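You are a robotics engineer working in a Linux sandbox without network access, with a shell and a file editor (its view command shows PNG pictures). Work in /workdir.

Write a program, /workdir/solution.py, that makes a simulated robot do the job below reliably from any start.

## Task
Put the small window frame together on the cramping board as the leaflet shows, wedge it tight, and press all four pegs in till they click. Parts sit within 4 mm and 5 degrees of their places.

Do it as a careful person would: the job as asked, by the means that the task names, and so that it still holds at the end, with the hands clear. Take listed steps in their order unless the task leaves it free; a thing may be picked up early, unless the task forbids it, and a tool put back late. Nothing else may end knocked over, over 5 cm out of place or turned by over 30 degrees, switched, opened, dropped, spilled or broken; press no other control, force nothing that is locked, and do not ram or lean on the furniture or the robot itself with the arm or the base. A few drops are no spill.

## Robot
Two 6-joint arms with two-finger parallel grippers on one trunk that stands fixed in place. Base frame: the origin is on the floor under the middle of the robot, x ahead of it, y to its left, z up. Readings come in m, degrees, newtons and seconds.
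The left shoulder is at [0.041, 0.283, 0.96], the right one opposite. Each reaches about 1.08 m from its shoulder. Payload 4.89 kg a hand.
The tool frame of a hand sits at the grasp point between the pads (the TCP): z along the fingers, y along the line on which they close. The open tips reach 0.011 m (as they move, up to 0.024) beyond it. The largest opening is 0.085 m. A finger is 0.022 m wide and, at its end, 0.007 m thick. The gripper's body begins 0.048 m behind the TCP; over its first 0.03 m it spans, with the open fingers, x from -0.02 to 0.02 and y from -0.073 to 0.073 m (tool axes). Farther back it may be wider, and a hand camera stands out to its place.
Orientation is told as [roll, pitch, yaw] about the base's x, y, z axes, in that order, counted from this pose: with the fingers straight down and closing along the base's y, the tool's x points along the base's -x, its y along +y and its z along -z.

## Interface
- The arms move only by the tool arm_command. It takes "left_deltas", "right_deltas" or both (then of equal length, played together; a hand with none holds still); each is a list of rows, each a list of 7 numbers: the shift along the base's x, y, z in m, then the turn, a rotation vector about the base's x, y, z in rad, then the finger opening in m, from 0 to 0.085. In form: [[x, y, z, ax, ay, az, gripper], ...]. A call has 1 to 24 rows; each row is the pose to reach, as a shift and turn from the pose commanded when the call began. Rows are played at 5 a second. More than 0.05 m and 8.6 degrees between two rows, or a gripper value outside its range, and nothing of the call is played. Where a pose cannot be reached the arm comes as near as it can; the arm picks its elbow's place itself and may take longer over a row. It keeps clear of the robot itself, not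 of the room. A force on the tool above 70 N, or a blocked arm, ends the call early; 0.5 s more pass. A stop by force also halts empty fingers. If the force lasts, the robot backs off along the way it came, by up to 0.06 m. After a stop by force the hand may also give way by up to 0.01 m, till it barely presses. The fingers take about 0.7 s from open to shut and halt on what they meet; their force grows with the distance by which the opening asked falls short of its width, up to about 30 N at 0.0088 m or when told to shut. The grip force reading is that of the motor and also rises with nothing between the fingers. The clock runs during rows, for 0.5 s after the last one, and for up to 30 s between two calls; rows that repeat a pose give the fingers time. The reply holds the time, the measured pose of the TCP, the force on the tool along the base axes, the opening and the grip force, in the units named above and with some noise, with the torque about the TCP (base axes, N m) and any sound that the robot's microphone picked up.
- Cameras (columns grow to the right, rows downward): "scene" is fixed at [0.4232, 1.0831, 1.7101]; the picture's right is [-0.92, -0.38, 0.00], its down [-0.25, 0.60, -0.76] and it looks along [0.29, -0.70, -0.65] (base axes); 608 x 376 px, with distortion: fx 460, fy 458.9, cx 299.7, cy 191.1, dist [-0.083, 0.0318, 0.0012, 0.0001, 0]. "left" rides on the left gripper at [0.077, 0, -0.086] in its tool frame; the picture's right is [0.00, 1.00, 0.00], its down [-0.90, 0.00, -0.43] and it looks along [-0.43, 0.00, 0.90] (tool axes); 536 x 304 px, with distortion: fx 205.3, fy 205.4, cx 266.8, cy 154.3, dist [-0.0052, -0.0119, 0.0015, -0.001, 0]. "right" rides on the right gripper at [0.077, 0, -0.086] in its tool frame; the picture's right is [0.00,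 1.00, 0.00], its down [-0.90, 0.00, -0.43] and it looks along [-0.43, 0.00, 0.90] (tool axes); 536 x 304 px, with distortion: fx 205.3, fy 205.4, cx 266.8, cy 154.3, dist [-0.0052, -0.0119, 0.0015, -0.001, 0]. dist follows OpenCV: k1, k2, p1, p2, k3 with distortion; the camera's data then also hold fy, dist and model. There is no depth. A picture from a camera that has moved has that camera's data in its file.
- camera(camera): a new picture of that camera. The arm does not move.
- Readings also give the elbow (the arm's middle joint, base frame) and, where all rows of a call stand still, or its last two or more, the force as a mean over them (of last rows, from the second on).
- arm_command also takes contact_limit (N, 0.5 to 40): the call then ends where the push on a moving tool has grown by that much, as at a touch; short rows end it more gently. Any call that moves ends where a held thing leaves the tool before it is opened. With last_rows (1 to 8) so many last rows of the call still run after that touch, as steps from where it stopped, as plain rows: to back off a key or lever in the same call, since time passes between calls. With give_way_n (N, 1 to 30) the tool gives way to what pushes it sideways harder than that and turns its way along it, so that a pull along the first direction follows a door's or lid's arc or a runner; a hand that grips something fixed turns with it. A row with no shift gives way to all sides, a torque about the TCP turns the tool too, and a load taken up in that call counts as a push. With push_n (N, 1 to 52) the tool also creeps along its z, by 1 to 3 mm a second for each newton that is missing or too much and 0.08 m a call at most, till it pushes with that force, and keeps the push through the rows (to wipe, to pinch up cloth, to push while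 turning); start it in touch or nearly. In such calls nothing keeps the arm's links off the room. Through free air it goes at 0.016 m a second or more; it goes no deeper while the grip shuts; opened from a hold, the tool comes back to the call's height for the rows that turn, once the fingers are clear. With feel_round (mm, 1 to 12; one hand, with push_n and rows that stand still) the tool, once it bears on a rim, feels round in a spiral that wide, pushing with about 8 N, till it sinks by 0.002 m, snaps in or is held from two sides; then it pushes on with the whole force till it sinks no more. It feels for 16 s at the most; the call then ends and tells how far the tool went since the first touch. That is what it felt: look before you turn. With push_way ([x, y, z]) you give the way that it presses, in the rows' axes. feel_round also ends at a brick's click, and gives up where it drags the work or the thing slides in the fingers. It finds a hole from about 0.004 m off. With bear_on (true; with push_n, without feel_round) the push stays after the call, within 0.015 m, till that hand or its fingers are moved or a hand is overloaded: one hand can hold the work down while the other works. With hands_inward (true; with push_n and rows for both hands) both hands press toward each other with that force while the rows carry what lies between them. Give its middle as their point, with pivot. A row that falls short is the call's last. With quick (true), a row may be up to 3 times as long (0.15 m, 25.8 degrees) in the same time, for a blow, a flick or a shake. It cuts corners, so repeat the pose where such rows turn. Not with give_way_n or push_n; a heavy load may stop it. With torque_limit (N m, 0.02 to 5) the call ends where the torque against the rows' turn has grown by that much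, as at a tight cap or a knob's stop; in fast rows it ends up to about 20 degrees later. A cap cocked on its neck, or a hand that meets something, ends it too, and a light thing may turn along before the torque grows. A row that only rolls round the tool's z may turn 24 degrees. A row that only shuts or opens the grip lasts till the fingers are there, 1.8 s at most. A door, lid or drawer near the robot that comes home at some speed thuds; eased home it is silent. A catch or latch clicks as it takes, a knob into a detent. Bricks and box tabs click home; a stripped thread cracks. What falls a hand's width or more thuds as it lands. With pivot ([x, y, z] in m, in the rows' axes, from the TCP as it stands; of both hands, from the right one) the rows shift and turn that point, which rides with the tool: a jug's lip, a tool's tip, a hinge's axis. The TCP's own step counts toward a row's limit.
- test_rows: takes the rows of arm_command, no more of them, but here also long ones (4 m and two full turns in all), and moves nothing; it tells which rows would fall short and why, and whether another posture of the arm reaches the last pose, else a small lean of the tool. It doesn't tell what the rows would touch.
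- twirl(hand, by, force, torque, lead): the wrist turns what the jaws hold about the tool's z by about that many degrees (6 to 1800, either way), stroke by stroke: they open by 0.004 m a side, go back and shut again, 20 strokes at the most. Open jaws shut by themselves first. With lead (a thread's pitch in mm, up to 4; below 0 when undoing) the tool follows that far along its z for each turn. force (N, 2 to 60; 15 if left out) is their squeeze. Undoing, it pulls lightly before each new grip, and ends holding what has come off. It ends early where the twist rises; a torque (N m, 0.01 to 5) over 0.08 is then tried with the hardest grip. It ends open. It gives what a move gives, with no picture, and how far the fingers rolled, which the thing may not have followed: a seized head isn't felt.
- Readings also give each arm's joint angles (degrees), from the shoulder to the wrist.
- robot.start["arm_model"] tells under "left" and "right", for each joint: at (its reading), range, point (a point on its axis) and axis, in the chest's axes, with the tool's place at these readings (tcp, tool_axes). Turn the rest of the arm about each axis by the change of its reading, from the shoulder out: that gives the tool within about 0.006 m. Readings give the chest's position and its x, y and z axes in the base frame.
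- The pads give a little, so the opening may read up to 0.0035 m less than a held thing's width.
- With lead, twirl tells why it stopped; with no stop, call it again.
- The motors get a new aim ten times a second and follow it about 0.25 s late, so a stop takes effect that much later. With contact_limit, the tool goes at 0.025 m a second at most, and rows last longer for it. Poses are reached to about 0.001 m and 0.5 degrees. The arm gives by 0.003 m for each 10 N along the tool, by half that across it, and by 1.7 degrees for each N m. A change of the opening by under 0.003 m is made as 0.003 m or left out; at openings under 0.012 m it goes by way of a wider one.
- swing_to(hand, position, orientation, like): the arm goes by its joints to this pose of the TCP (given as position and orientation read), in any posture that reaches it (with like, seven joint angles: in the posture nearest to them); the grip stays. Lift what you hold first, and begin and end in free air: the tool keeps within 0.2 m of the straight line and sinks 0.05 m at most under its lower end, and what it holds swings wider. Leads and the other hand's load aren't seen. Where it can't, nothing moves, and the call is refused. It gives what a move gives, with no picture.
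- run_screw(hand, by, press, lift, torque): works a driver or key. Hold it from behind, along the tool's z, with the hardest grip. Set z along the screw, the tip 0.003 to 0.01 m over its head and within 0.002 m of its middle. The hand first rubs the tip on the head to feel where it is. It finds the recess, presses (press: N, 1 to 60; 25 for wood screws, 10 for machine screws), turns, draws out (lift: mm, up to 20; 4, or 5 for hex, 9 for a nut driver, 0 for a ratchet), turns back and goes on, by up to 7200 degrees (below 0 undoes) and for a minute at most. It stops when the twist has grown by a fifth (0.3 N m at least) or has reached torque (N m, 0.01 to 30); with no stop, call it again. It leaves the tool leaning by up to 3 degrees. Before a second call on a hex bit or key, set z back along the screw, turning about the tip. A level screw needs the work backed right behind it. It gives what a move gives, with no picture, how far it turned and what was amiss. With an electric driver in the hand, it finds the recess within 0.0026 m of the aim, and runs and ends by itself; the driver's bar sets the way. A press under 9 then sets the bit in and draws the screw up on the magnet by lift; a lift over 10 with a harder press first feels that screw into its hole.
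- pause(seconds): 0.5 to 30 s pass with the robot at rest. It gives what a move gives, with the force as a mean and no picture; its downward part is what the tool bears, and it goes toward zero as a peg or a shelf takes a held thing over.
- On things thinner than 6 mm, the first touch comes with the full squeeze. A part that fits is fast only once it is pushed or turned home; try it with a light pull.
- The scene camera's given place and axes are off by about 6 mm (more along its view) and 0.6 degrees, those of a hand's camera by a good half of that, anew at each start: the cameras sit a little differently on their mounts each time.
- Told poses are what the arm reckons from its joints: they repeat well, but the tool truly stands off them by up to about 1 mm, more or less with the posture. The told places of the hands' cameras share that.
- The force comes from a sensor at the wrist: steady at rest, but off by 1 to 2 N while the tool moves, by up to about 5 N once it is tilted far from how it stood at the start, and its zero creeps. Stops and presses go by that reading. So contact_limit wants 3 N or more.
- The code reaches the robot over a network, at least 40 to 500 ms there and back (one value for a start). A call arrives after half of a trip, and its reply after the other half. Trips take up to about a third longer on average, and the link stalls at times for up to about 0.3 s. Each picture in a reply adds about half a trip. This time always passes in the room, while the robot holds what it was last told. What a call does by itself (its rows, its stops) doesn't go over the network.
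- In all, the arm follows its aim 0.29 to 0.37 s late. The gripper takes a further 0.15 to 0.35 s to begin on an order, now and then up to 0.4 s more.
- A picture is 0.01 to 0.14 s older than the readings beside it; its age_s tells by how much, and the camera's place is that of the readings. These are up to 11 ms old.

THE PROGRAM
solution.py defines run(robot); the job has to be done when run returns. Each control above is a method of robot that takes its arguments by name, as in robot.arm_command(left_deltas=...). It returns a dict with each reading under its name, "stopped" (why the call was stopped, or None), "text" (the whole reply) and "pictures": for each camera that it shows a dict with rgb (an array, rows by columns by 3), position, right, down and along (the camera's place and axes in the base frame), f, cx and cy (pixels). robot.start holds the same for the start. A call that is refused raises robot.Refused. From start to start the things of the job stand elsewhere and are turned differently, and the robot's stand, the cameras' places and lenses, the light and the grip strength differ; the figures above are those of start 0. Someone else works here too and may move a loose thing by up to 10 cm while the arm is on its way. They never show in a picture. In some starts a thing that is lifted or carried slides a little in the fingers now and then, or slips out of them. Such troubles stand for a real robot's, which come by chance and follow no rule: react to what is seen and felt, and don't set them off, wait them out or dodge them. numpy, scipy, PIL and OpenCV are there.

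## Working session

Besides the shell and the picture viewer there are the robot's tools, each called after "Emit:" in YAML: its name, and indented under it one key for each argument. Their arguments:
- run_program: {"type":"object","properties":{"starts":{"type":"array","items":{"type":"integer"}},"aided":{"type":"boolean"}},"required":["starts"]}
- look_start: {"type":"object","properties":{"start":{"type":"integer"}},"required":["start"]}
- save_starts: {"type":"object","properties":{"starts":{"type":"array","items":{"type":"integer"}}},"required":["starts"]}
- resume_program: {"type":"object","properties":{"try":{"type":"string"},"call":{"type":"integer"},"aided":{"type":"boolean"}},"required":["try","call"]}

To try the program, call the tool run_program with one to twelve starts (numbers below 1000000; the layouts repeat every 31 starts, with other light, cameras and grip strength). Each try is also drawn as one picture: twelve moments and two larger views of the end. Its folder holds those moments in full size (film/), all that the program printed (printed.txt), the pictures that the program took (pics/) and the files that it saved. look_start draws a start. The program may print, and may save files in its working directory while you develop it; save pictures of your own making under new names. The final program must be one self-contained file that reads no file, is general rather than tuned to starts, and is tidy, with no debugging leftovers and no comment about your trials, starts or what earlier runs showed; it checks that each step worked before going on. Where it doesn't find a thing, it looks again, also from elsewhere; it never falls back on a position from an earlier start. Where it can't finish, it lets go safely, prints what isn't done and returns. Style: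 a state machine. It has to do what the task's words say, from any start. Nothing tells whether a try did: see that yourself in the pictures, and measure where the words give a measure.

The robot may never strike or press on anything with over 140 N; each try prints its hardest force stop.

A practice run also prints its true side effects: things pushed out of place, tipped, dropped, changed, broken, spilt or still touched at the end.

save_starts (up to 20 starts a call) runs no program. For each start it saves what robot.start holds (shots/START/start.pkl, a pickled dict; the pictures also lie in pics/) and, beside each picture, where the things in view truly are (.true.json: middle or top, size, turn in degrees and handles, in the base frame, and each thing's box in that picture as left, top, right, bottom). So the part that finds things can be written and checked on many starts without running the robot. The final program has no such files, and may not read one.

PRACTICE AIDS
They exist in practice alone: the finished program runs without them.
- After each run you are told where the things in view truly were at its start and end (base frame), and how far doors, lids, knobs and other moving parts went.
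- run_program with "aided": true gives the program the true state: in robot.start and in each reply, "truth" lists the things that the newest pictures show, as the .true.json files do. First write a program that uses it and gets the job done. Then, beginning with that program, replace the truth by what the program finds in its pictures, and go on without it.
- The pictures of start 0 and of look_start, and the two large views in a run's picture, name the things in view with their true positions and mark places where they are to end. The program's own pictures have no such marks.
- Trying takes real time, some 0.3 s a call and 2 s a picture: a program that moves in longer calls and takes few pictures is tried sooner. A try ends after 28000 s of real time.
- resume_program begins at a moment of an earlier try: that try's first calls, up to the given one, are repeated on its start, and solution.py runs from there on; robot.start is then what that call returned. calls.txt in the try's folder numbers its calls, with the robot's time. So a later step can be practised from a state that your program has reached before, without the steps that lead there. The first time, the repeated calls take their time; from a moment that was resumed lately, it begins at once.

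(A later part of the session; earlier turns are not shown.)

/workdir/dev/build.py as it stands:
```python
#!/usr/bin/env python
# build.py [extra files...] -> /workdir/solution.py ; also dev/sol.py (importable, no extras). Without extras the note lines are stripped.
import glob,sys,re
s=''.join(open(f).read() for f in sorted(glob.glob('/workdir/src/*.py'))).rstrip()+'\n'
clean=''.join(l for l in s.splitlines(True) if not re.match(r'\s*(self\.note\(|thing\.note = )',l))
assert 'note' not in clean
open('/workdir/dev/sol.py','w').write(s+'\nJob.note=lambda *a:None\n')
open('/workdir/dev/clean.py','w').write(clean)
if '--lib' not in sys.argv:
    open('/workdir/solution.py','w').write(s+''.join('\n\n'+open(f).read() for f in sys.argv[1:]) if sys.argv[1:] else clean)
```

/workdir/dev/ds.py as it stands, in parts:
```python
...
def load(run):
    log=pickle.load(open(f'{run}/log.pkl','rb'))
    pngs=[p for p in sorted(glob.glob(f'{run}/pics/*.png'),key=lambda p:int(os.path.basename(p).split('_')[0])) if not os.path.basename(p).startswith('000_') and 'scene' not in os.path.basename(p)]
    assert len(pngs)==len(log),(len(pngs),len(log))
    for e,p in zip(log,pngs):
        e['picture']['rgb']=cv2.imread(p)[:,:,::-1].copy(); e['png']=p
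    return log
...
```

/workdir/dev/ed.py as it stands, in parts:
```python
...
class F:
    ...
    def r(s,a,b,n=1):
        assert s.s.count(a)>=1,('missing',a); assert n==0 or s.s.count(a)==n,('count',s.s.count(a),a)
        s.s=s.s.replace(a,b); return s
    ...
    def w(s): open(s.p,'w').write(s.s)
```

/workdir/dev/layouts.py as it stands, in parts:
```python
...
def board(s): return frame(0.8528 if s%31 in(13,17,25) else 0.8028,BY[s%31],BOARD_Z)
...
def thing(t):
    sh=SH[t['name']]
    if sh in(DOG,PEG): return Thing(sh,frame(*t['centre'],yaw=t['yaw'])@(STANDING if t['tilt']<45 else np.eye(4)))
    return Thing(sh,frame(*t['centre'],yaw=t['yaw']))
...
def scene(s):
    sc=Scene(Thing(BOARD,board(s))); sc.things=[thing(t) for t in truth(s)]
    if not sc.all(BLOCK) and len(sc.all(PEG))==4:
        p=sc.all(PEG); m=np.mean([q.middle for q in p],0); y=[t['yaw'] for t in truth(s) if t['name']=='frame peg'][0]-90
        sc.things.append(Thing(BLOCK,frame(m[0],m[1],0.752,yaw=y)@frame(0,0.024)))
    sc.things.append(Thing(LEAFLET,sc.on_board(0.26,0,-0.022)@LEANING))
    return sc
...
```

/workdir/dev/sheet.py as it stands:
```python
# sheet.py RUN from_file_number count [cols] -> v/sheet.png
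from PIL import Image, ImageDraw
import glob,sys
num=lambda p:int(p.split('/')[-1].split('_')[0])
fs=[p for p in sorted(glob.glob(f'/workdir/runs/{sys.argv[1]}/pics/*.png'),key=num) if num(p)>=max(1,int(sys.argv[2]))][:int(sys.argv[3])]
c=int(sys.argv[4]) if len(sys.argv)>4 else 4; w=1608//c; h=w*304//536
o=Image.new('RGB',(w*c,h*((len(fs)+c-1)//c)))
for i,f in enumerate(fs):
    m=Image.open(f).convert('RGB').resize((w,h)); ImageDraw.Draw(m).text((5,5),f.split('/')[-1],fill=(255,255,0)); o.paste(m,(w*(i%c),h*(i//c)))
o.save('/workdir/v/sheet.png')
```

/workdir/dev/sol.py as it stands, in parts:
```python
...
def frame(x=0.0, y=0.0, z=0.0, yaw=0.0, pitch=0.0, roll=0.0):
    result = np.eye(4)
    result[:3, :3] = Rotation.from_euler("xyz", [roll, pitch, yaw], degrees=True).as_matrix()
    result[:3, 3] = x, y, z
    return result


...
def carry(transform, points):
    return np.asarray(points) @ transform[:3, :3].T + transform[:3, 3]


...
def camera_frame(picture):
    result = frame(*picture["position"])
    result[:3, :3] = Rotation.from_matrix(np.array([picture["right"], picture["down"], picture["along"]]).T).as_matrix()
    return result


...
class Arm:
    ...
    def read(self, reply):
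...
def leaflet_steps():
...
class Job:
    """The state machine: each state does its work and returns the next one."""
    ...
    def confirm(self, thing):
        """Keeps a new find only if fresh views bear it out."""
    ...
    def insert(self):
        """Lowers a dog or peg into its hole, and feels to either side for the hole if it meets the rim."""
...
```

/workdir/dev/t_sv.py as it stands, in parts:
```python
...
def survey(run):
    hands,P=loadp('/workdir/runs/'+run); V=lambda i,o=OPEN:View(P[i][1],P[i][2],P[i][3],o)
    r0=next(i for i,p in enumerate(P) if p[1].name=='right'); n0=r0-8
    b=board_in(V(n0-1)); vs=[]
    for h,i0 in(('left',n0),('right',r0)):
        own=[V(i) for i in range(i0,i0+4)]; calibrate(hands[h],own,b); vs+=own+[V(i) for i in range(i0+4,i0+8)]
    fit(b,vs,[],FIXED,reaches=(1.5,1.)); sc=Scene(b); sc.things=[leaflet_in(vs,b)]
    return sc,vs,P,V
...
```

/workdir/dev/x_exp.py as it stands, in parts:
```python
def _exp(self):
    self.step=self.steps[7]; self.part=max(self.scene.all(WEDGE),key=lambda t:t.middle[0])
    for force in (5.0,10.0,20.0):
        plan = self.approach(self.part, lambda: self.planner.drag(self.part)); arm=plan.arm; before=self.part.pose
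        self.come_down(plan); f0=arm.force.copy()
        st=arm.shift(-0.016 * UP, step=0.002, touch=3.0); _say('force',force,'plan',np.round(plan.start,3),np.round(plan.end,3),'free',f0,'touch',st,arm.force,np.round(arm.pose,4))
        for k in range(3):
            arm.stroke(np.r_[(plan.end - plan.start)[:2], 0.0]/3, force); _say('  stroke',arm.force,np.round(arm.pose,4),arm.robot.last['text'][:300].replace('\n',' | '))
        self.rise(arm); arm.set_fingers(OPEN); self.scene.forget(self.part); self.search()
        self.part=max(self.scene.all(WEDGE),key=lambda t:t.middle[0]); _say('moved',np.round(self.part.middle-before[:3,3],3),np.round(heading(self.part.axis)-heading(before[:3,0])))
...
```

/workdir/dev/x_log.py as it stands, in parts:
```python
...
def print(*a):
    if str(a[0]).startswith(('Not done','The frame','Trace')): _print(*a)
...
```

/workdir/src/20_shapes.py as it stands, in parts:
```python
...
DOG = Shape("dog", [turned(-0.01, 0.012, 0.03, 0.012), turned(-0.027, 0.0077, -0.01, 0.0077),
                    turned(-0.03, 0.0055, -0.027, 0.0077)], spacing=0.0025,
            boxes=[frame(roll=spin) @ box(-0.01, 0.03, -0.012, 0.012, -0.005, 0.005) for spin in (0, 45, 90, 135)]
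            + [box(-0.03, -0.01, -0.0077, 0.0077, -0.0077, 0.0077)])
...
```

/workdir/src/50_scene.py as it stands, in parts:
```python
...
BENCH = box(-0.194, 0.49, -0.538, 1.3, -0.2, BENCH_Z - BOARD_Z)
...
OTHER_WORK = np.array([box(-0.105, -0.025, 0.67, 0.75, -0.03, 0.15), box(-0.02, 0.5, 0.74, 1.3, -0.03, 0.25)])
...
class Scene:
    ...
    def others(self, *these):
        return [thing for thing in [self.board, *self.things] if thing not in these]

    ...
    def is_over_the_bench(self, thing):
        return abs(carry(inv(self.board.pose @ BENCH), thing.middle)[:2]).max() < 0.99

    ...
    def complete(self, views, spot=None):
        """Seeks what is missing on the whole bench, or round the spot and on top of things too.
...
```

```bash
cd /workdir/dev && cat ed.py && cat > /tmp/e1.py <<'EOF'
import sys; sys.path.insert(0,'/workdir/dev')
from ed import F
F(50).r('''    def is_over_the_bench(self, thing):
        return abs(carry(inv(self.board.pose @ BENCH), thing.middle)[:2]).max() < 0.99
''','''    def is_over_the_bench(self, thing):
        """Whether the thing is over the bench top, and not in the other work that stands there."""
        bench, *work = (abs(carry(inv(self.board.pose @ piece), thing.middle)[:2]).max() for piece in (BENCH, *OTHER_WORK))
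        return bench < 0.99 and min(work) > 1.0
''').w()
EOF
python /tmp/e1.py && cd .. && python dev/build.py --lib && cd dev && export OMP_NUM_THREADS=1 && time python t_sv.py 032_start126 030_start109 030_start111
```

```text
import glob
class F:
    def __init__(s,n): s.p=glob.glob(f'/workdir/src/{n}*.py')[0] if str(n).isdigit() else n; s.s=open(s.p).read()
    def r(s,a,b,n=1):
        assert s.s.count(a)>=1,('missing',a); assert n==0 or s.s.count(a)==n,('count',s.s.count(a),a)
        s.s=s.s.replace(a,b); return s
    def between(s,a,b,new):
        assert s.s.count(a)==1,('count',s.s.count(a),a); i=s.s.index(a); j=s.s.index(b,i+1) if b else len(s.s); s.s=s.s[:i]+new+s.s[j:]; return s
    def w(s): open(s.p,'w').write(s.s)
   []
   [(1.09, [0.996, -0.303, 0.77], [-0.0, 0.0, 1.0]), (0.73, [0.892, -0.289, 0.752], [-1.0, 0.1, -0.0]), (0.63, [1.062, -0.176, 0.752], [0.3, -1.0, -0.0]), (0.63, [0.891, -0.278, 0.752], [-1.0, -0.1, 0.0]), (0.61, [1.058, -0.177, 0.752], [-0.0, 1.0, -0.0])]
032_start126 [('stile', 0.94), ('stile', 0.88), ('rail', 0.91), ('rail', 0.91), ('peg block', 0.92), ('peg', 0.94), ('peg', 0.93), ('peg', 0.91), ('peg', 0.86), ('wedge', 0.86), ('wedge', 0.84), ('dog', 1.09), ('dog', 0.73)]
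   []
   [(1.14, [0.985, -0.366, 0.77], [0.0, 0.0, 1.0]), (0.99, [0.979, -0.287, 0.752], [1.0, 0.2, -0.0]), (0.77, [0.984, -0.287, 0.752], [-1.0, -0.1, 0.0]), (0.76, [1.186, -0.068, 0.752], [-0.9, -0.4, -0.0]), (0.73, [1.165, -0.077, 0.752], [-1.0, -0.1, 0.0])]
030_start109 [('stile', 0.93), ('stile', 0.92), ('rail', 0.92), ('rail', 0.9), ('peg block', 0.95), ('peg', 0.96), ('peg', 0.95), ('peg', 0.92), ('peg', 0.9), ('wedge', 0.93), ('wedge', 0.85), ('dog', 1.14), ('dog', 0.99)]
   []
   [(1.04, [0.996, -0.385, 0.77], [0.0, 0.0, 1.0]), (0.96, [0.867, -0.253, 0.752], [0.1, -1.0, -0.0]), (0.69, [0.867, -0.257, 0.752], [-0.0, 1.0, 0.0])]
030_start111 [('stile', 0.91), ('stile', 0.87), ('rail', 0.9), ('rail', 0.87), ('peg block', 0.91), ('peg', 0.88), ('peg', 0.88), ('peg', 0.86), ('peg', 0.81), ('wedge', 0.91), ('wedge', 0.79), ('dog', 1.04), ('dog', 0.96)]
real	1m39.081s
user	1m29.828s
sys	0m1.720s
```

```bash
cd /workdir/dev && cat > /tmp/e2.py <<'EOF'
import sys; sys.path.insert(0,'/workdir/dev')
from ed import F
F(50).r('''        bench, *work = (abs(carry(inv(self.board.pose @ piece), thing.middle)[:2]).max() for piece in (BENCH, *OTHER_WORK))
''','''        middle = carry(inv(self.board.pose), thing.middle)
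        bench, *work = (abs(carry(inv(piece), middle)[:2]).max() for piece in (BENCH, *OTHER_WORK))
''').w()
F(80).r('''        scene.things = [leaflet]
        scene.complete(views)
        return self.choose
''','''        scene.things = [leaflet]
        for _ in range(4):
            for thing in scene.complete(views):
                if thing.shape is DOG and not thing.upright:
                    self.confirm(thing)
        return self.choose
''').w()
EOF
python /tmp/e2.py && cd .. && cat dev/build.py dev/x_log.py && cat dev/x_state.py | head -60; cat dev/t_wtrack.py | head -40
```

```text
#!/usr/bin/env python
# build.py [extra files...] -> /workdir/solution.py ; also dev/sol.py (importable, no extras). Without extras the note lines are stripped.
import glob,sys,re
s=''.join(open(f).read() for f in sorted(glob.glob('/workdir/src/*.py'))).rstrip()+'\n'
clean=''.join(l for l in s.splitlines(True) if not re.match(r'\s*(self\.note\(|thing\.note = )',l))
assert 'note' not in clean
open('/workdir/dev/sol.py','w').write(s+'\nJob.note=lambda *a:None\n')
open('/workdir/dev/clean.py','w').write(clean)
if '--lib' not in sys.argv:
    open('/workdir/solution.py','w').write(s+''.join('\n\n'+open(f).read() for f in sys.argv[1:]) if sys.argv[1:] else clean)
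import pickle as _pk, time as _tm, traceback as _tb
_LOG=[]; _TXT=[]; _JOB=[]
class _Spy:
    def __init__(s,r): s.r=r; s.start=r.start; s.time=r.start['time']; s.truth=r.start.get('truth'); s.n=0
    def __getattr__(s,k):
        f=getattr(s.r,k)
        def g(**kw):
            rep=f(**kw); s.n+=1; s.time=rep.get('time',s.time); s.last=rep
            if k=='camera': s.truth=rep.get('truth')
            else:
                h=[l for l in rep['text'].splitlines() if l.startswith('heard')]
                if h or (rep['stopped'] and 'as much as was asked' not in rep['stopped']): _say('  !',h,(rep['stopped'] or '')[:90])
            return rep
        return g
def _say(*w):
    r=_JOB[0].arms[0].robot
    _TXT.append(f"[{r.n} {r.time:.0f}s] "+' '.join(str(x.tolist()) if isinstance(x,np.ndarray) else str(x) for x in w))
_look=Arm.look
def _logged(self):
    v=_look(self); sc=_JOB[0].scene
    _LOG.append(dict(hand=self.name,picture={k:x for k,x in v.picture.items() if k!='rgb'},tool=v.tool,opening=v.opening,truth=self.robot.truth,time=self.robot.time,mount=self.mount,grey=self.grey,n=self.robot.n,
       things=sc and [(t.shape.name,t.pose,t is self.held) for t in sc.others()],surveyed=sc and sc.surveyed))
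    return v
Arm.look=_logged
_refresh=Scene.refresh
def _lr(self,view,*a):
    before=list(self.things); seen=_refresh(self,view,*a)
    _LOG[-1]['after']=[(t.shape.name,t.pose,t is view.hand.held) for t in self.others()]
    for t in before:
        if t not in self.things: _say('  lost',t.shape.name,np.round(t.middle,3),getattr(t,'note',None),'pic',len(_LOG)-1)
    for t in self.things:
        if t not in before: _say('  found',t.shape.name,np.round(t.middle,3),np.round(t.axis,2),getattr(t,'note',None),'pic',len(_LOG)-1)
    return seen
Scene.refresh=_lr
_complete=Scene.complete
def _lc(self,views,*a):
    before=list(self.things); res=_complete(self,views,*a)
    for t in self.things:
        if t not in before: _say('  found',t.shape.name,np.round(t.middle,3),np.round(t.axis,2),getattr(t,'note',None),'pic',len(_LOG)-1)
    return res
Scene.complete=_lc
_recall=Scene.recall
def _lrc(self,views):
    L=list(self.lost); _recall(self,views)
    for t in L: _say('  recall',t.shape.name,np.round(t.middle,3),t.note,t in self.things)
Scene.recall=_lrc
Job.note=lambda self,*w:_say('  ',*w)
def _wrap(name):
    f=getattr(Job,name)
    def g(self):
        if name!='choose':
            m=self.step and self.part and self.step.misfit(self.part,self.scene.board)
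            _say(name,self.step and self.step.name,*((np.round(m[0]*1000,1),round(m[1],1)) if m and name not in('put_down','insert','search','recover') else ()),'pic',len(_LOG))
        try: return f(self)
        except Trouble as e: _say('  TROUBLE',e); raise
    g.__name__=name; setattr(Job,name,g)
for _n in 'find_board survey search choose bring put_down insert square_up slide_in drive_wedge press_in recover finish drag inspect'.split():
    if hasattr(Job,_n): _wrap(_n)
_print=print
def print(*a):
    if str(a[0]).startswith(('Not done','The frame','Trace')): _print(*a)
def run(robot):
    j=Job(_Spy(robot)); _JOB.append(j)
    try: j.run()
    except Exception: print(_tb.format_exc()); _say(_tb.format_exc())
    if j.scene: _say('end',[(s.name,np.round(s.misfit(j.part_at(s),j.scene.board)[0]*1000,1).tolist()) for s in j.steps if j.part_at(s)],'cpu',round(_tm.process_time()))
    _pk.dump(_LOG,open('log.pkl','wb')); open('trace.txt','w').write('\n'.join(_TXT)+'\n')
_CAL={'left': ([[0.9999779994146872, -0.0002332997916138182, 0.006629197372755274, 0.001728439125768053], [0.00023875600001406282, 0.9999996334274134, -0.0008222776971762431, 0.001285930202058099], [-0.006629003105457847, 0.000823842367233641, 0.9999776885518905, -0.003756304553089707], [0.0, 0.0, 0.0, 1.0]], [0.07058821618556976, 5.015990257263184, 0.14822176098823547], [[0.0008408921689169877, -0.9025921371794529, -0.4304959079970308, 0.07710000000000006], [0.9999994058618552, 0.0004603609878942397, 0.0009881010561806436, 0.0007999999999999674], [-0.0006936687225574089, -0.43049648310943095, 0.9025919880289847, -0.08539999999999992], [0.0, 0.0, 0.0, 1.0]]), 'right': ([[0.9999996412917946, 0.00037418482800456173, 0.0007598697234391321, 0.00010086030368460121], [-0.0003808193925171047, 0.9999616464337668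, 0.008749893602811793, 0.0045196770961215375], [-0.0007565665022925414, -0.008750179837279633, 0.9999614302361581, 0.010860549965286556], [0.0, 0.0, 0.0, 1.0]], [0.05515536293387413, 4.819736003875732, 0.14152321219444275], [[0.001426791310293892, -0.9027268099971144, -0.4302118905597452, 0.07689999999999997], [0.9999983263348163, 0.0007953027097371592, 0.001647671437573717, 9.999999999998899e-05], [-0.0011452484984409614, -0.4302135214123715, 0.9027264338656773, -0.08649999999999997], [0.0, 0.0, 0.0, 1.0]])}
_THINGS=[('board', [[0.9999999964606651, -8.413483198570273e-05, -1.5031431259796865e-09, 0.8531869735280329], [8.413483198571404e-05, 0.9999999964606648, 7.551176656445487e-09, -0.1291992386882448], [1.502507803680529e-09, -7.551303096413666e-09, 0.9999999999999999, 0.7620000040443001], [0.0, 0.0, 0.0, 1.0]]), ('leaflet', [[0.5012425584276509, 0.0851720771789561, -0.8611048803078085, 1.0464905993537887], [-0.042391792097196526, 0.9963661180396329, 0.07387485895364716, -0.06167886903835274], [0.8642678020056579, -0.0005254442455180785, 0.503031699125069, 0.7460582718062776], [0.0, 0.0, 0.0, 1.0]]), ('stile', [[0.0001225037251858409, -0.9999999924964188, -2.2411636452124875e-09, 0.9582192068753429], [0.9999999924964184, 0.00012250372518582588, 6.6625382705176815e-09, -0.12892576972811515], [-6.662263669629647e-09, -2.2419798141535443e-09, 0.9999999999999999, 0.7769999967413055], [0.0, 0.0, 0.0, 1.0]]), ('stile', [[-0.0005174190788475658, 0.9999998661387393, -1.3123106862453343e-09, 0.8084454310622285], [-0.9999998661387395, -0.0005174190788475708, -4.691355051129474e-09, -0.12848550184507918], [-4.692033437725272e-09, 1.3098831139686298e-09, 1.0000000000000002, 0.7769999920318251], [0.0, 0.0, 0.0, 1.0]]), ('rail', [[0.999702354772538, -0.024396759256974716, -3.3386059835701787e-09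, 0.8820456645627073], [0.02439675925697474, 0.9997023547725377, 6.0656690602263064e-09, -0.03292089883014909], [3.1896295956385853e-09, -6.145314809214394e-09, 0.9999999999999999, 0.7769999915610318], [0.0, 0.0, 0.0, 1.0]]), ('rail', [[0.9999973333803895, -0.0023093791612160052, -1.8195015950836457e-09, 0.8831801433888646], [0.0023093791612160217, 0.999997333380389, 7.262738001152503e-09, -0.22372760060076144], [1.8027243273722685e-09, -7.26692055326053e-09, 0.9999999999999999, 0.7769999978708684], [0.0, 0.0, 0.0, 1.0]]), ('peg block', [[-0.00600049554939063, 0.9999819968645246, -8.442604668790207e-09, 0.9604670327567789], [-0.9999819968645244, -0.006000495549390649, -2.301022828658093e-09, -0.4023713339187759], [-2.3516412147698466e-09, 8.428645398192753e-09, 1.0, 0.7520000145127164], [0.0, 0.0, 0.0, 1.0]]), ('peg', [[-8.26154586285772e-09, 0.999981996864511, 0.006000495551704362, 0.9365629629413011], [-1.8270679094482616e-09, -0.0060004955517043755, 0.9999819968645103, -0.380148770883889], [1.0, 8.25043381626436e-09, 1.876608385694961e-09, 0.7725429502640572], [0.0, 0.0, 0.0, 1.0]]), ('peg', [[-8.161870699420686e-09, 0.9999819968645498, 0.006000495545299269, 0.936815906318481], [-1.6002583723403138e-09, -0.006000495545299282, 0.9999819968645487, -0.33619701751219544], [1.0, 8.152121416925847e-09, 1.64920483144126e-09, 0.7728389800204587], [0.0, 0.0, 0.0, 1.0]]), ('peg', [[-7.994652118094677e-09, 0.9999819968647462, 0.006000495512540673, 0.9360326821498997], [-1.6643402297909076e-09, -0.006000495512540684, 0.9999819968647454, -0.468018680945129], [1.0, 7.984521323235218e-09, 1.7122821405883537e-09, 0.772527967417203], [0.0, 0.0, 0.0, 1.0]]), ('peg', [[-8.10652135105282e-09, 0.9999819968646029, 0.006000495536423217, 0.9364409174077843], [-1.8245561097930748e-09, -0.006000495536423227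, 0.9999819968646018, -0.4240410508189193], [1.0, 8.095427167465348e-09, 1.873166407238109e-09, 0.772175185760546], [0.0, 0.0, 0.0, 1.0]]), ('wedge', [[-0.08939704143015964, 0.995996068759076, -1.4179254991082508e-09, 0.7779565936218291], [-0.9959960687590761, -0.08939704143015964, 1.0270943164237291e-08, -0.04187881127264011], [1.010306066943947e-08, 2.33044015448598e-09, 0.9999999999999998, 0.7736971436198748], [0.0, 0.0, 0.0, 1.0]]), ('wedge', [[0.3795956440790135, 0.9251524993190255, -1.803426486907117e-09, 1.0391512895767576], [-0.9251524993190251, 0.3795956440790134, -1.0169431910134374e-09, 0.26369914707619435], [-2.562546959830641e-10, 2.054471727284619e-09, 1.0000000000000002, 0.7520000142471985], [0.0, 0.0, 0.0, 1.0]]), ('dog', [[-1.5311581382330246e-09, -8.413485155780855e-05, -0.9999999964606634, 0.7555526793741616], [7.76651522179254e-09, 0.9999999964606633, -8.41348515578205e-05, -0.04405120601213336], [0.9999999999999999, -7.766644018066323e-09, -1.5305046982129024e-09, 0.772000001626439], [0.0, 0.0, 0.0, 1.0]]), ('dog', [[-1.391081964044875e-09, -8.413484466195501e-05, -0.999999996460664, 0.7562999047947301], [7.732808865366557e-09, 0.9999999964606641, -8.413484466196596e-05, -0.21387946060946386], [0.9999999999999999, -7.732925876463894e-09, -1.390431360451237e-09, 0.7708245747432287], [0.0, 0.0, 0.0, 1.0]])]
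_SURV=[[0.9999999803587803, 0.00019819797832956937, -7.306504095163276e-10, 0.8525974535024096], [-0.00019819797832956347, 0.9999999803587803, 8.28511282971989e-09, -0.1289150047072824], [7.322924877788101e-10, -8.284967853556117e-09, 0.9999999999999999, 0.761999997388218], [0.0, 0.0, 0.0, 1.0]]
_ai=Arm.__init__
def _arm_init(self,robot,name):
    pics=robot.start.setdefault('pictures',{}); pics.setdefault(name,next(iter(pics.values())))
    _ai(self,robot,name); m,g,l=_CAL[name]; self.grey=np.array(g); self.mount,self.lens,self.calibrated=np.array(m),np.array(l),True
Arm.__init__=_arm_init
def _restore(self):
    by={s.name:s for s in (LEAFLET,STILE,RAIL,BLOCK,WEDGE,DOG,PEG,BOARD)}; ts=[Thing(by[n],np.array(p)) for n,p in _THINGS]
    self.scene=Scene(ts[0]); self.scene.things=ts[1:]; self.scene.surveyed=np.array(_SURV); self.planner=Planner(self.scene,self.arms)
    self.arm=next(a for a in self.arms if a.name=='left'); self.scene.last_loss=self.arm.pose[:3]
    for s in self.steps[8:8+0]: s.clicked=True
    return getattr(self,'experiment',self.choose)
Job.find_board=_restore
from ds import *
import json
def loadp(run):
    pngs=[p for p in sorted(glob.glob(f'{run}/pics/*.png'),key=lambda p:int(os.path.basename(p).split('_')[0])) if 'scene' not in os.path.basename(p)]
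    hands={n:H(n) for n in('left','right')}; out=[]
    lens=np.eye(4); lens[:3,:3]=np.array([[0,1,0],[-.9026,0,-.4305],[-.4305,0,.9026]]).T; lens[:3,3]=LENS
    for p in pngs[2:]:
        pic=json.load(open(p[:-3]+'json')); pic['rgb']=cv2.imread(p)[:,:,::-1].copy()
        out.append((os.path.basename(p),hands['left' if 'left' in p else 'right'],pic,camera_frame(pic)@inv(lens)))
    return hands,out
if __name__=='__main__':
  for run in sys.argv[1:]:
    hands,P=loadp('/workdir/runs/'+run); V=lambda i,o=OPEN:View(P[i][1],P[i][2],P[i][3],o)
    r0=next(i for i,p in enumerate(P) if p[1].name=='right'); n0=r0-8
    b=board_in(V(n0-1))
    for h,i0 in(('left',n0),('right',r0)): calibrate(hands[h],[V(i) for i in range(i0,i0+4)],b)
    st=leaflet_steps(); print(run,np.round(b.middle,4))
    for i in range(30,len(P)):
        v=V(i); bb=Thing(BOARD,b.pose); th=[Thing(s.shape,b.pose@s.place) for s in st[:8]]
        if not v.can_place(bb): continue
        fit(bb,[v],th,FIXED,reaches=(2.,1.5,1.)); th=[Thing(s.shape,bb.pose@s.place) for s in st[:8]]; o=[]
        for k in (3,6,7):
            t=th[k]; t.pose=frame(y=.002*(k>3))@t.pose; oth=[bb]+[x for x in th if x is not t]
            fit(t,[v],oth,AT_REST,reaches=(4.,2.5,1.5,1.)); s,sh=support(t,[v],oth)
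            o.append(f"{st[k].misfit(t,bb)[0][1]*1000:5.1f}" if s>.7 and sh>.25 and v.can_place(t) else '  -  ')
        if o[1]!='  -  ' or o[2]!='  -  ': print(P[i][0],*o)
```

```bash
cd /workdir && cat dev/mk_resume.py; ls runs/032_start129; sed -n 228,250p runs/032_start129/calls.txt | cut -c1-220; cat runs/032_start129/printed.txt | head -30
```

```text
# mk_resume.py run pic [clicked pegs] -> dev/x_state.py (extra after x_log); resume at the printed call
from ds import *
run,i=sys.argv[1],int(sys.argv[2]); clicked=int(sys.argv[3]) if len(sys.argv)>3 else 0
log=pickle.load(open(f'/workdir/runs/{run}/log.pkl','rb')); e=log[i]
cal={}
for x in log[:i+1]: cal[x['hand']]=(x['mount'].tolist(),np.asarray(x['grey']).tolist(),(inv(x['tool'])@camera_frame(x['picture'])).tolist())
things=[(n,p.tolist()) for n,p,_ in (log[i+1]['things'] if i+1<len(log) else e['after'])]
open('/workdir/dev/x_state.py','w').write(f'''_CAL={cal!r}
_THINGS={things!r}
_SURV={e['surveyed'].tolist()!r}
_ai=Arm.__init__
def _arm_init(self,robot,name):
    pics=robot.start.setdefault('pictures',{{}}); pics.setdefault(name,next(iter(pics.values())))
    _ai(self,robot,name); m,g,l=_CAL[name]; self.grey=np.array(g); self.mount,self.lens,self.calibrated=np.array(m),np.array(l),True
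Arm.__init__=_arm_init
def _restore(self):
    by={{s.name:s for s in (LEAFLET,STILE,RAIL,BLOCK,WEDGE,DOG,PEG,BOARD)}}; ts=[Thing(by[n],np.array(p)) for n,p in _THINGS]
    self.scene=Scene(ts[0]); self.scene.things=ts[1:]; self.scene.surveyed=np.array(_SURV); self.planner=Planner(self.scene,self.arms)
    self.arm=next(a for a in self.arms if a.name=={e['hand']!r}); self.scene.last_loss=self.arm.pose[:3]
    for s in self.steps[8:8+{clicked}]: s.clicked=True
    return getattr(self,'experiment',self.choose)
Job.find_board=_restore
''')
print('call',e['n'],[n for n,_ in things])
calls.txt
film
film.png
pics
printed.txt
solution.py
228 460.3 s arm_command
229 461.5 s arm_command
230 463.9 s arm_command
231 464.0 s camera
232 468.0 s arm_command
233 468.2 s camera
234 469.9 s arm_command
235 472.4 s arm_command
236 475.4 s arm_command
237 478.4 s arm_command
238 478.6 s camera
239 484.1 s arm_command
240 484.2 s camera
241 487.7 s arm_command
242 487.9 s camera
243 489.9 s arm_command
244 490.1 s camera
245 491.8 s arm_command
246 491.9 s camera
247 493.8 s arm_command
248 495.0 s arm_command
249 497.2 s arm_command
250 497.4 s camera
left wedge: not to be found: rail
left wedge: not to be found: rail
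left wedge: not to be found: rail
left wedge: not to be found: rail
Not done: left wedge, right wedge, far left peg, far right peg, near left peg, near right peg
```

```bash
cd /workdir && python dev/build.py dev/x_log.py && echo ok
```

```text
ok
```

Emit:
run_program:
  starts: [126]

```text
start 126: the program ran to its end; ended at 955 s after 439 calls; force stops 0; side effects: none; picture: runs/035_start126/film.png
truly, at the start (base frame, m): frame stile middle [0.842, 0.151, 0.755], turned 166.0 degrees; frame rail middle [0.729, -0.358, 0.755], turned -4.0 degrees; cramp wedge middle [0.877, 0.388, 0.752], turned -12.0 degrees; frame stile middle [0.911, 0.264, 0.755], turned -177.0 degrees; frame rail middle [0.762, -0.47, 0.755], turned -161.0 degrees; cramp wedge middle [0.865, 0.332, 0.752], turned 1.0 degrees; round dog middle [0.996, -0.304, 0.77], turned -125.0 degrees; round dog middle [0.892, -0.288, 0.752], turned -93.0 degrees; frame peg middle [0.889, -0.326, 0.773], turned 0.0 degrees; frame peg middle [0.889, -0.37, 0.773], turned 0.0 degrees; frame peg middle [0.889, -0.414, 0.773], turned 0.0 degrees; frame peg middle [0.889, -0.458, 0.773], turned 0.0 degrees; power switch middle [0.394, -0.77, 0.875], turned to 90.0 degrees (shut 0.0, open 90.0); planer plug middle [0.433, -0.71, 0.62], turned -90.0 degrees
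truly, at the end (base frame, m): frame stile middle [0.758, -0.079, 0.777], turned -90.0 degrees; frame rail middle [0.833, 0.016, 0.777], turned 0.0 degrees; cramp wedge middle [0.728, -0.162, 0.774], turned -95.0 degrees; frame stile middle [0.908, -0.08, 0.777], turned 90.0 degrees; frame rail middle [0.833, -0.174, 0.777], turned 180.0 degrees; cramp wedge middle [0.728, 0.008, 0.774], turned -95.0 degrees; round dog middle [0.705, 0.005, 0.772], turned -101.0 degrees; round dog middle [0.705, -0.165, 0.772], turned 179.0 degrees; frame peg middle [0.763, -0.174, 0.791], turned 20.0 degrees; frame peg middle [0.903, 0.015, 0.791], turned 36.0 degrees; frame peg middle [0.763, 0.016, 0.791], turned 35.0 degrees; frame peg middle [0.903, -0.175, 0.791], turned 18.0 degrees; baluster middle [0.738, 0.63, 0.829], turned -90.0 degrees; drilled block middle [0.738, 0.63, 0.752], turned -90.0 degrees
truly, parts that move: power switch turns from 0 (shut) to 90 (open) degrees: 90 at the start, 90 to 90 on the way, 90 at the end
The frame is together, wedged and pegged.
```

```bash
cd /workdir && head -30 runs/035_start126/trace.txt | cut -c1-330; grep -n "dog" runs/035_start126/trace.txt | cut -c1-200 | tail -20
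```

```text
[0 0s] find_board None pic 0
[4 10s] survey None pic 1
[37 65s]   found stile [0.843, 0.151, 0.755] [-0.97, 0.24, 0.0] 0.96 pic 16
[37 65s]   found stile [0.912, 0.264, 0.755] [-1.0, -0.05, 0.0] 0.92 pic 16
[37 65s]   found rail [0.729, -0.357, 0.755] [-1.0, 0.07, -0.0] 0.91 pic 16
[37 65s]   found rail [0.762, -0.469, 0.755] [0.94, 0.33, 0.0] 0.91 pic 16
[37 65s]   found peg block [0.914, -0.391, 0.752] [-0.0, -1.0, -0.0] 0.93 pic 16
[37 65s]   found peg [0.889, -0.413, 0.772] [-0.0, -0.0, 1.0] 0.91 pic 16
[37 65s]   found peg [0.889, -0.369, 0.772] [-0.0, -0.0, 1.0] 0.9 pic 16
[37 65s]   found peg [0.889, -0.457, 0.773] [-0.0, -0.0, 1.0] 0.88 pic 16
[37 65s]   found peg [0.889, -0.325, 0.773] [-0.0, -0.0, 1.0] 0.76 pic 16
[37 65s]   found wedge [0.866, 0.332, 0.752] [1.0, 0.03, -0.0] 0.89 pic 16
[37 65s]   found wedge [0.878, 0.387, 0.752] [0.98, -0.2, 0.0] 0.84 pic 16
[37 65s]   found dog [0.996, -0.303, 0.77] [-0.0, 0.0, 1.0] 1.09 pic 16
[37 65s]   found dog [0.892, -0.29, 0.752] [-1.0, 0.07, -0.0] 0.72 pic 16
[43 104s]    confirm dog [0.892, -0.29, 0.752] [(0.87, [0.892, -0.288, 0.752], [-1.0, 0.09, 0.0]), (0.74, [0.892, -0.288, 0.753], [-0.99, 0.11, -0.02])]
[43 104s] bring far stile pic 20
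[46 114s]    plan left transfer 0.2 [0.909, 0.264, 0.769, 2.565, 10.0, -0.0] [0.804, -0.095, 0.791, -89.991, 10.0, -0.0]
[51 124s]    grip 40.0 0.93 0.25 [0.8, 0.5, -0.0]
[51 124s] put_down far stile pic 22
[55 133s]    steady 1.04 1.04 [0.0, 0.0, 0.0] [0.0, 0.0, -0.0]
[57 138s]    down 0.6
[62 145s] square_up far stile [-104.2, -15.5, 0.0] 0.3 pic 24
[69 165s]    drive True [-33.8, 0.3, -0.2] [0.8, -0.2, -0.4]
[73 170s] square_up far stile [-20.9, -15.8, -0.0] 0.1 pic 26
[80 183s]    drive True [-9.4, -0.2, -0.0] [-0.9, -0.4, -0.1]
[84 188s] square_up far stile [-0.1, -16.1, -0.0] 0.1 pic 28
[91 202s]    drive True [0.2, -9.4, -0.1] [0.4, -1.3, -0.7]
[95 208s] bring left rail pic 30
[97 212s]    plan right transfer 0.0 [0.73, -0.357, 0.774, -3.834, 0.0, -0.0] [0.78, 0.016, 0.796, -0.061, -0.0, 0.0]
14:[37 65s]   found dog [0.996, -0.303, 0.77] [-0.0, 0.0, 1.0] 1.09 pic 16
15:[37 65s]   found dog [0.892, -0.29, 0.752] [-1.0, 0.07, -0.0] 0.72 pic 16
16:[43 104s]    confirm dog [0.892, -0.29, 0.752] [(0.87, [0.892, -0.288, 0.752], [-1.0, 0.09, 0.0]), (0.74, [0.892, -0.288, 0.753], [-0.99, 0.11, -0.02])]
56:[195 396s] bring left dog pic 51
58:[202 416s] insert left dog pic 52
60:[215 441s] bring right dog pic 54
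62:[221 514s] put_down right dog pic 55
65:[232 534s] bring right dog pic 57
67:[238 550s] insert right dog pic 58
120:[439 954s] end [('far stile', [-0.0, 0.4, -0.0]), ('left rail', [-1.0, 0.9, -0.0]), ('right rail', [-0.8, 1.1, -0.0]), ('near stile', [0.3, 1.7, -0.0]), ('left dog', [-0.4, 0.9, -2.0]), ('right do
```

```bash
cd /workdir/dev && cat > mk_129.py <<'EOF'
from t_sv import *
run=sys.argv[1]
sc,vs,P,V=survey(run); sc.complete(vs)
hands={v.hand.name:v.hand for v in vs}
cal={}
for v in vs: cal[v.hand.name]=(v.hand.mount.tolist(),np.asarray(v.hand.grey).tolist(),(inv(v.tool)@camera_frame(v.picture)).tolist())
for t in sc.things: print(t.shape.name,np.round(t.middle,3))
pickle.dump((cal,[(t.shape.name,t.pose) for t in sc.others()],sc.board.pose),open('/tmp/s129.pkl','wb'))
print([ (i,p[0]) for i,p in enumerate(P) if 225<int(p[0].split('_')[0])<245 or 25<i<45])
EOF
export OMP_NUM_THREADS=1; python mk_129.py 032_start129; cd ..; python dev/sheet.py 032_start129 0 1 >/dev/null 2>&1; ls runs/032_start129/pics | grep png | sed -n 38,60p | tr '\n' ' '
```

```text
leaflet [1.031 0.039 0.746]
stile [0.796 0.236 0.755]
stile [0.814 0.152 0.755]
rail [ 0.763 -0.299  0.755]
rail [ 0.782 -0.436  0.755]
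peg block [ 0.98  -0.401  0.752]
peg [ 0.953 -0.42   0.772]
peg [ 0.959 -0.376  0.773]
peg [ 0.947 -0.463  0.772]
peg [ 0.966 -0.332  0.772]
wedge [0.887 0.333 0.752]
wedge [0.749 0.368 0.752]
dog [ 0.978 -0.182  0.77 ]
dog [ 0.832 -0.517  0.77 ]
[(26, '104_right.png'), (27, '109_right.png'), (28, '117_right.png'), (29, '119_right.png'), (30, '125_right.png'), (31, '134_right.png'), (32, '136_right.png'), (33, '142_right.png'), (34, '145_right.png'), (35, '153_right.png'), (36, '155_right.png'), (37, '161_right.png'), (38, '170_right.png'), (39, '173_left.png'), (40, '179_left.png'), (41, '183_left.png'), (42, '191_left.png'), (43, '194_left.png'), (44, '200_left.png'), (48, '230_right.png'), (49, '232_right.png'), (50, '241_right.png')]
145_right.png 153_right.png 155_right.png 161_right.png 170_right.png 173_left.png 179_left.png 183_left.png 191_left.png 194_left.png 200_left.png 209_left.png 212_right.png 221_right.png 230_right.png 232_right.png 241_right.png 249_right.png 252_left.png 257_left.png 262_left.png 269_left.png 271_left.png 
```

```bash
cd /workdir && ls runs/032_start129/film; cat runs/032_start129/pics/221_right.json | tr -d '\n ' | cut -c1-300; echo; cat runs/032_start129/pics/212_right.json | tr -d '\n ' | cut -c1-200; echo;  cat runs/032_start129/pics/209_left.json | tr -d '\n ' | cut -c1-200; sed -n 196,228p runs/032_start129/calls.txt | tr '\n' ';'
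```

```text
00_0s.png
01_54s.png
02_131s.png
03_207s.png
04_323s.png
05_501s.png
06_711s.png
07_961s.png
08_1204s.png
09_1494s.png
10_1855s.png
11_2243s.png
{"position":[0.6343,-0.026,0.9245],"right":[-0.4192,0.9078,-0.0055],"down":[0.8164,0.3796,0.4353],"along":[0.3973,0.178,-0.9003],"f":205.3,"cx":266.8,"cy":154.3,"fy":205.4,"dist":[-0.0052,-0.0119,0.0015,-0.001,0],"model":"radial","age_s":0.032}

{"position":[0.7598,-0.4882,0.9404],"right":[0.3453,0.9385,-0.0016],"down":[0.8436,-0.3096,0.4389],"along":[0.4114,-0.1528,-0.8986],"f":205.3,"cx":266.8,"cy":154.3,"fy":205.4,"dist":[-0.0052,-0.0119,0

{"position":[0.759,-0.0,0.9547],"right":[1.0,0.0017,-0.0047],"down":[0.0036,-0.901,0.434],"along":[-0.0036,-0.434,-0.9009],"f":205.3,"cx":266.8,"cy":154.3,"fy":205.4,"dist":[-0.0052,-0.0119,0.0015,-0.
196 393.8 s arm_command;197 394.0 s camera;198 395.9 s arm_command;199 398.1 s arm_command;200 400.8 s arm_command;201 402.8 s arm_command;202 404.2 s arm_command;203 409.4 s arm_command;204 411.2 s arm_command;205 411.4 s camera;206 413.0 s arm_command;207 417.4 s arm_command;208 419.2 s arm_command;209 420.7 s arm_command;210 422.1 s arm_command;211 424.3 s arm_command;212 424.4 s camera;213 428.6 s arm_command;214 431.8 s arm_command;215 432.0 s camera;216 433.7 s arm_command;217 435.9 s arm_command;218 439.9 s arm_command;219 442.0 s arm_command;220 442.1 s camera;221 443.6 s arm_command;222 448.9 s arm_command;223 452.5 s arm_command;224 452.7 s camera;225 454.2 s arm_command;226 456.9 s arm_command;227 458.7 s arm_command;228 460.3 s arm_command;
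```

View /workdir/runs/032_start129/film.png

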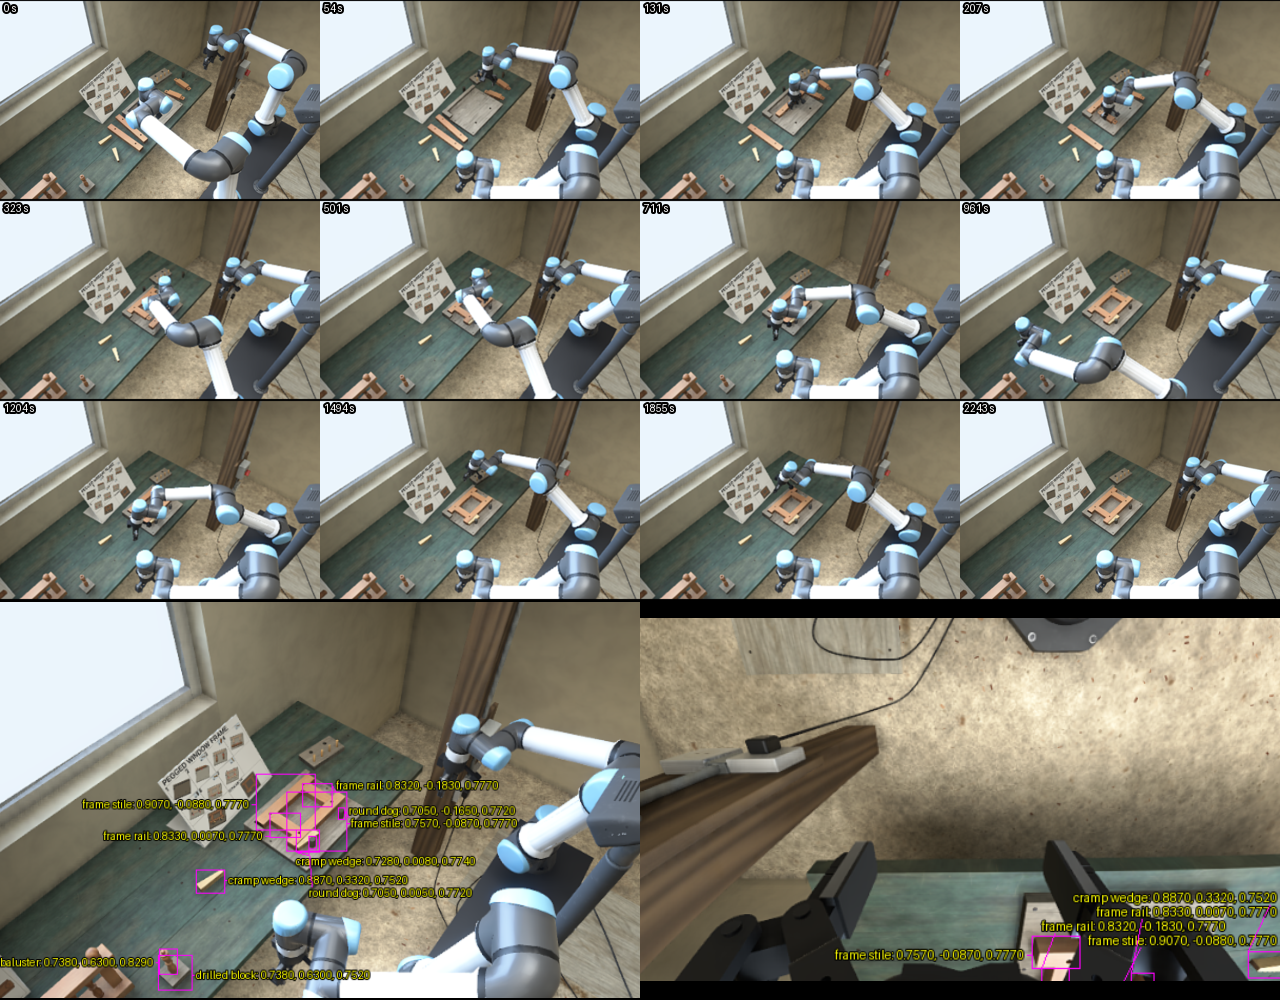

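```bash
cd /workdir/dev && cat > mk_129b.py <<'EOF'
from ds import *
cal,things,surv=pickle.load(open('/tmp/s129.pkl','rb'))
st=leaflet_steps(); b=things[0][1]
keep=[(n,p) for n,p in things if n in('board','leaflet','peg block','peg') or n=='wedge' and p[0,3]>.85]
keep+=[(s.shape.name,b@s.place) for s in st[:6]]+[('wedge',b@frame(y=-.01)@st[6].place)]
src=open('x_state.py').read().split('\n',3)[3]
src=src.replace("a.name=='left'","a.name=='right'")
open('x_state129.py','w').write(f"_CAL={cal!r}\n_THINGS={[(n,p.tolist()) for n,p in keep]!r}\n_SURV={surv.tolist()!r}\n"+src+'''
def _exp(self):
    for s in self.steps[:6]: s.done=True; s.tries=1
    self.step=self.steps[6]; self.step.tries=2; self.part=self.scene.things[-1]
    return self.recover
Job.experiment=_exp
''')
EOF
python mk_129b.py && cd .. && python dev/build.py dev/x_log.py dev/x_state129.py && echo ok
```

```text
ok
```

Emit:
resume_program:
  try: "032_start129"
  call: 237

```text
start 129: the program crashed; ended at 479 s after 0 calls; force stops 1, the hardest at 70 N; side effects: none; picture: runs/036_start129/film.png
truly, at the start (base frame, m): frame stile middle [0.814, 0.151, 0.755], turned 175.0 degrees; frame rail middle [0.764, -0.298, 0.755], turned 10.0 degrees; cramp wedge middle [0.749, 0.367, 0.752], turned -29.0 degrees; frame stile middle [0.796, 0.235, 0.755], turned -179.0 degrees; frame rail middle [0.783, -0.435, 0.755], turned -7.0 degrees; cramp wedge middle [0.887, 0.332, 0.752], turned 81.0 degrees; round dog middle [0.834, -0.517, 0.77], turned -60.0 degrees; frame peg middle [0.966, -0.331, 0.773], turned -8.0 degrees; frame peg middle [0.96, -0.375, 0.773], turned -8.0 degrees; frame peg middle [0.954, -0.419, 0.773], turned -8.0 degrees; frame peg middle [0.947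, -0.462, 0.773], turned -8.0 degrees; power switch middle [0.394, -0.77, 0.875], turned to 90.0 degrees (shut 0.0, open 90.0)
truly, at the end (base frame, m): frame stile middle [0.907, -0.088, 0.777], turned 90.0 degrees; frame rail middle [0.832, -0.183, 0.777], turned 0.0 degrees; cramp wedge middle [0.725, -0.017, 0.774], turned -94.0 degrees; frame stile middle [0.755, -0.087, 0.777], turned -90.0 degrees; frame rail middle [0.83, 0.008, 0.777], turned 0.0 degrees; cramp wedge middle [0.887, 0.332, 0.752], turned 81.0 degrees; round dog middle [0.706, 0.005, 0.772], turned -12.0 degrees; round dog middle [0.705, -0.165, 0.772], turned -88.0 degrees; peg block middle [0.981, -0.4, 0.752], turned -98.0 degrees; leaflet middle [1.128, 0.05, 0.873], turned -84.0 degrees
truly, parts that move: power switch turns from 0 (shut) to 90 (open) degrees: 90 at the start, 90 to 90 on the way, 90 at the end
Traceback (most recent call last):
  File "solution.py", line 2054, in run
    j=Job(_Spy(robot)); _JOB.append(j)
  File "solution.py", line 1496, in __init__
    self.arms = [Arm(robot, "left"), Arm(robot, "right")]
                 ~~~^^^^^^^^^^^^^^^
  File "solution.py", line 2066, in _arm_init
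    pics=robot.start.setdefault('pictures',{}); pics.setdefault(name,next(iter(pics.values())))
                                                                     ~~~~^^^^^^^^^^^^^^^^^^^^^
StopIteration
```

Emit:
resume_program:
  try: "032_start129"
  call: 238

```text
start 129: the program ran to its end; ended at 941 s after 243 calls; force stops 1, the hardest at 70 N; side effects: none; picture: runs/037_start129/film.png
truly, at the start (base frame, m): frame stile middle [0.814, 0.151, 0.755], turned 175.0 degrees; frame rail middle [0.764, -0.298, 0.755], turned 10.0 degrees; cramp wedge middle [0.749, 0.367, 0.752], turned -29.0 degrees; frame stile middle [0.796, 0.235, 0.755], turned -179.0 degrees; frame rail middle [0.783, -0.435, 0.755], turned -7.0 degrees; cramp wedge middle [0.887, 0.332, 0.752], turned 81.0 degrees; round dog middle [0.834, -0.517, 0.77], turned -60.0 degrees; frame peg middle [0.966, -0.331, 0.773], turned -8.0 degrees; frame peg middle [0.96, -0.375, 0.773], turned -8.0 degrees; frame peg middle [0.954, -0.419, 0.773], turned -8.0 degrees; frame peg middle [0.947, -0.462, 0.773], turned -8.0 degrees; power switch middle [0.394, -0.77, 0.875], turned to 90.0 degrees (shut 0.0, open 90.0)
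truly, at the end (base frame, m): frame stile middle [0.908, -0.081, 0.777], turned 90.0 degrees; frame rail middle [0.833, -0.176, 0.777], turned 0.0 degrees; cramp wedge middle [0.728, 0.007, 0.774], turned -95.0 degrees; frame stile middle [0.758, -0.081, 0.777], turned -90.0 degrees; frame rail middle [0.833, 0.014, 0.777], turned 0.0 degrees; cramp wedge middle [0.727, -0.163, 0.774], turned -95.0 degrees; round dog middle [0.705, 0.005, 0.772], turned -11.0 degrees; round dog middle [0.705, -0.165, 0.772], turned -86.0 degrees; frame peg middle [0.903, 0.014, 0.791], turned 19.0 degrees; frame peg middle [0.762, 0.014, 0.791], turned 12.0 degrees; frame peg middle [0.763, -0.176, 0.791], turned 9.0 degrees; frame peg middle [0.903, -0.176, 0.791], turned 18.0 degrees; baluster middle [0.738, 0.63, 0.829], turned -90.0 degrees; drilled block middle [0.738, 0.63, 0.752], turned -90.0 degrees
truly, parts that move: power switch turns from 0 (shut) to 90 (open) degrees: 90 at the start, 90 to 90 on the way, 90 at the end
The frame is together, wedged and pegged.
```

```bash
cd /workdir && cut -c1-200 runs/037_start129/trace.txt | head -50
```

```text
[0 479s] recover left wedge pic 0
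[5 483s]   lost stile [0.758, -0.079, 0.777] (0.33, 0.71) pic 1
[5 483s] search left wedge pic 2
[11 494s]   recall stile [0.755, -0.086, 0.777] 0.99 True
[11 494s] slide_in near stile [-2.7, -7.5, -0.0] 0.4 pic 5
[19 511s]    grip 40.1 1.0 0.24 [-1.0, -0.6, -0.0]
[20 514s]    drive False [-3.9, -0.2, 0.6] [-12.2, 1.2, 1.7]
[25 521s] slide_in left rail [-0.8, -6.0, -0.0] 0.0 pic 8
[32 534s]    grip 43.9 0.97 0.18 [0.2, 0.9, -0.0]
[33 536s]    drive True [-5.6, 0.4, 0.5] [-0.6, -1.4, 0.3]
[38 543s] square_up far stile [-0.2, -7.3, -0.0] 0.1 pic 11
[46 563s]    drive True [-0.0, -8.7, 0.7] [-0.2, -1.3, 0.7]
[50 568s] slide_in left rail [-0.7, -6.3, -0.0] 0.1 pic 13
[57 582s]    grip 43.9 0.93 0.17 [-0.6, -0.4, -0.0]
[58 584s]    drive True [-4.9, -1.0, -0.6] [0.1, 0.4, 0.7]
[63 590s] drive_wedge left wedge [-4.4, -21.3, -0.0] 0.1 pic 16
[65 593s]    push right [0.714, -0.087, 0.792, 351.918, 0.0, 0.0] [0.718, -0.055, 0.792, 351.918, 0.0, 0.0]
[70 605s]    drive False [-0.1, -0.1, -0.5] [-1.1, 0.1, 0.3]
[71 605s]    wedge left True (0.93, 0.4) 4.3
[73 607s]    wedge left True (0.93, 0.39) 1.0
[75 609s]    wedge left True (0.94, 0.52) 1.1
[77 611s]    wedge left True (0.93, 0.52) -0.3
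[81 616s] bring right wedge pic 22
[84 625s]    plan left transfer 1.1 [0.888, 0.339, 0.771, 80.575, 20.0, -0.0] [0.706, -0.239, 0.793, -108.084, 20.0, 0.0]
[89 636s]    grip 24.1 0.98 0.51 [-0.1, 0.3, -0.0]
[89 636s] put_down right wedge pic 24
[94 649s]    steady 1.09 1.09 [0.0, 0.0, 0.0] [0.0, -0.0, -0.0]
[96 654s]    down 0.7
[101 661s] drive_wedge right wedge [-20.2, -68.4, -0.0] 12.9 pic 26
[104 669s]    push right [0.681, -0.298, 0.792, 335.209, 0.0, 0.0] [0.716, -0.221, 0.792, 335.209, 0.0, 0.0]
[109 683s]    drive False [0.2, 0.0, -0.3] [0.2, -1.2, 0.4]
[110 683s]    wedge left True (0.95, 0.64) 0.4
[114 688s] bring far left peg pic 29
[116 696s]    plan right transfer 0.7 [0.962, -0.331, 0.806, -7.582, 15.0, 0.0] [0.898, 0.014, 0.826, 20.93, 15.0, -0.0]
[120 705s] insert far left peg pic 30
[126 721s]    insert 0.0 2.1 [-0.3, 0.1, 1.1]
[131 727s] press_in far left peg [-0.3, -0.4, 0.9] 0.0 pic 32
[141 744s]   ! ['heard: snap'] 
[141 744s]    press 1 [15.0, 20.0, 0.0] [-3.8, -2.3, 23.5] 0.1
[145 749s] bring far right peg pic 34
[147 757s]    plan right transfer 0.1 [0.946, -0.462, 0.801, -15.125, 5.0, 0.0] [0.901, -0.176, 0.822, 8.423, 5.0, -0.0]
[151 767s] insert far right peg pic 35
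[157 782s]    insert 0.0 1.7 [-0.1, 0.4, 0.6]
[162 789s] press_in far right peg [-0.3, -1.0, 0.8] 0.0 pic 37
[172 807s]   ! ['heard: snap'] 
[172 807s]    press 1 [0.0, 5.0, 0.0] [-1.2, -1.0, 24.6] -0.3
[176 812s] bring near left peg pic 39
[178 817s]    plan right transfer 0.1 [0.958, -0.375, 0.801, 0.583, 5.0, -0.0] [0.761, 0.013, 0.822, 23.974, 5.0, 0.0]
[182 827s] insert near left peg pic 40
[188 844s]    insert 0.0 1.6 [0.2, 0.5, 1.0]
```

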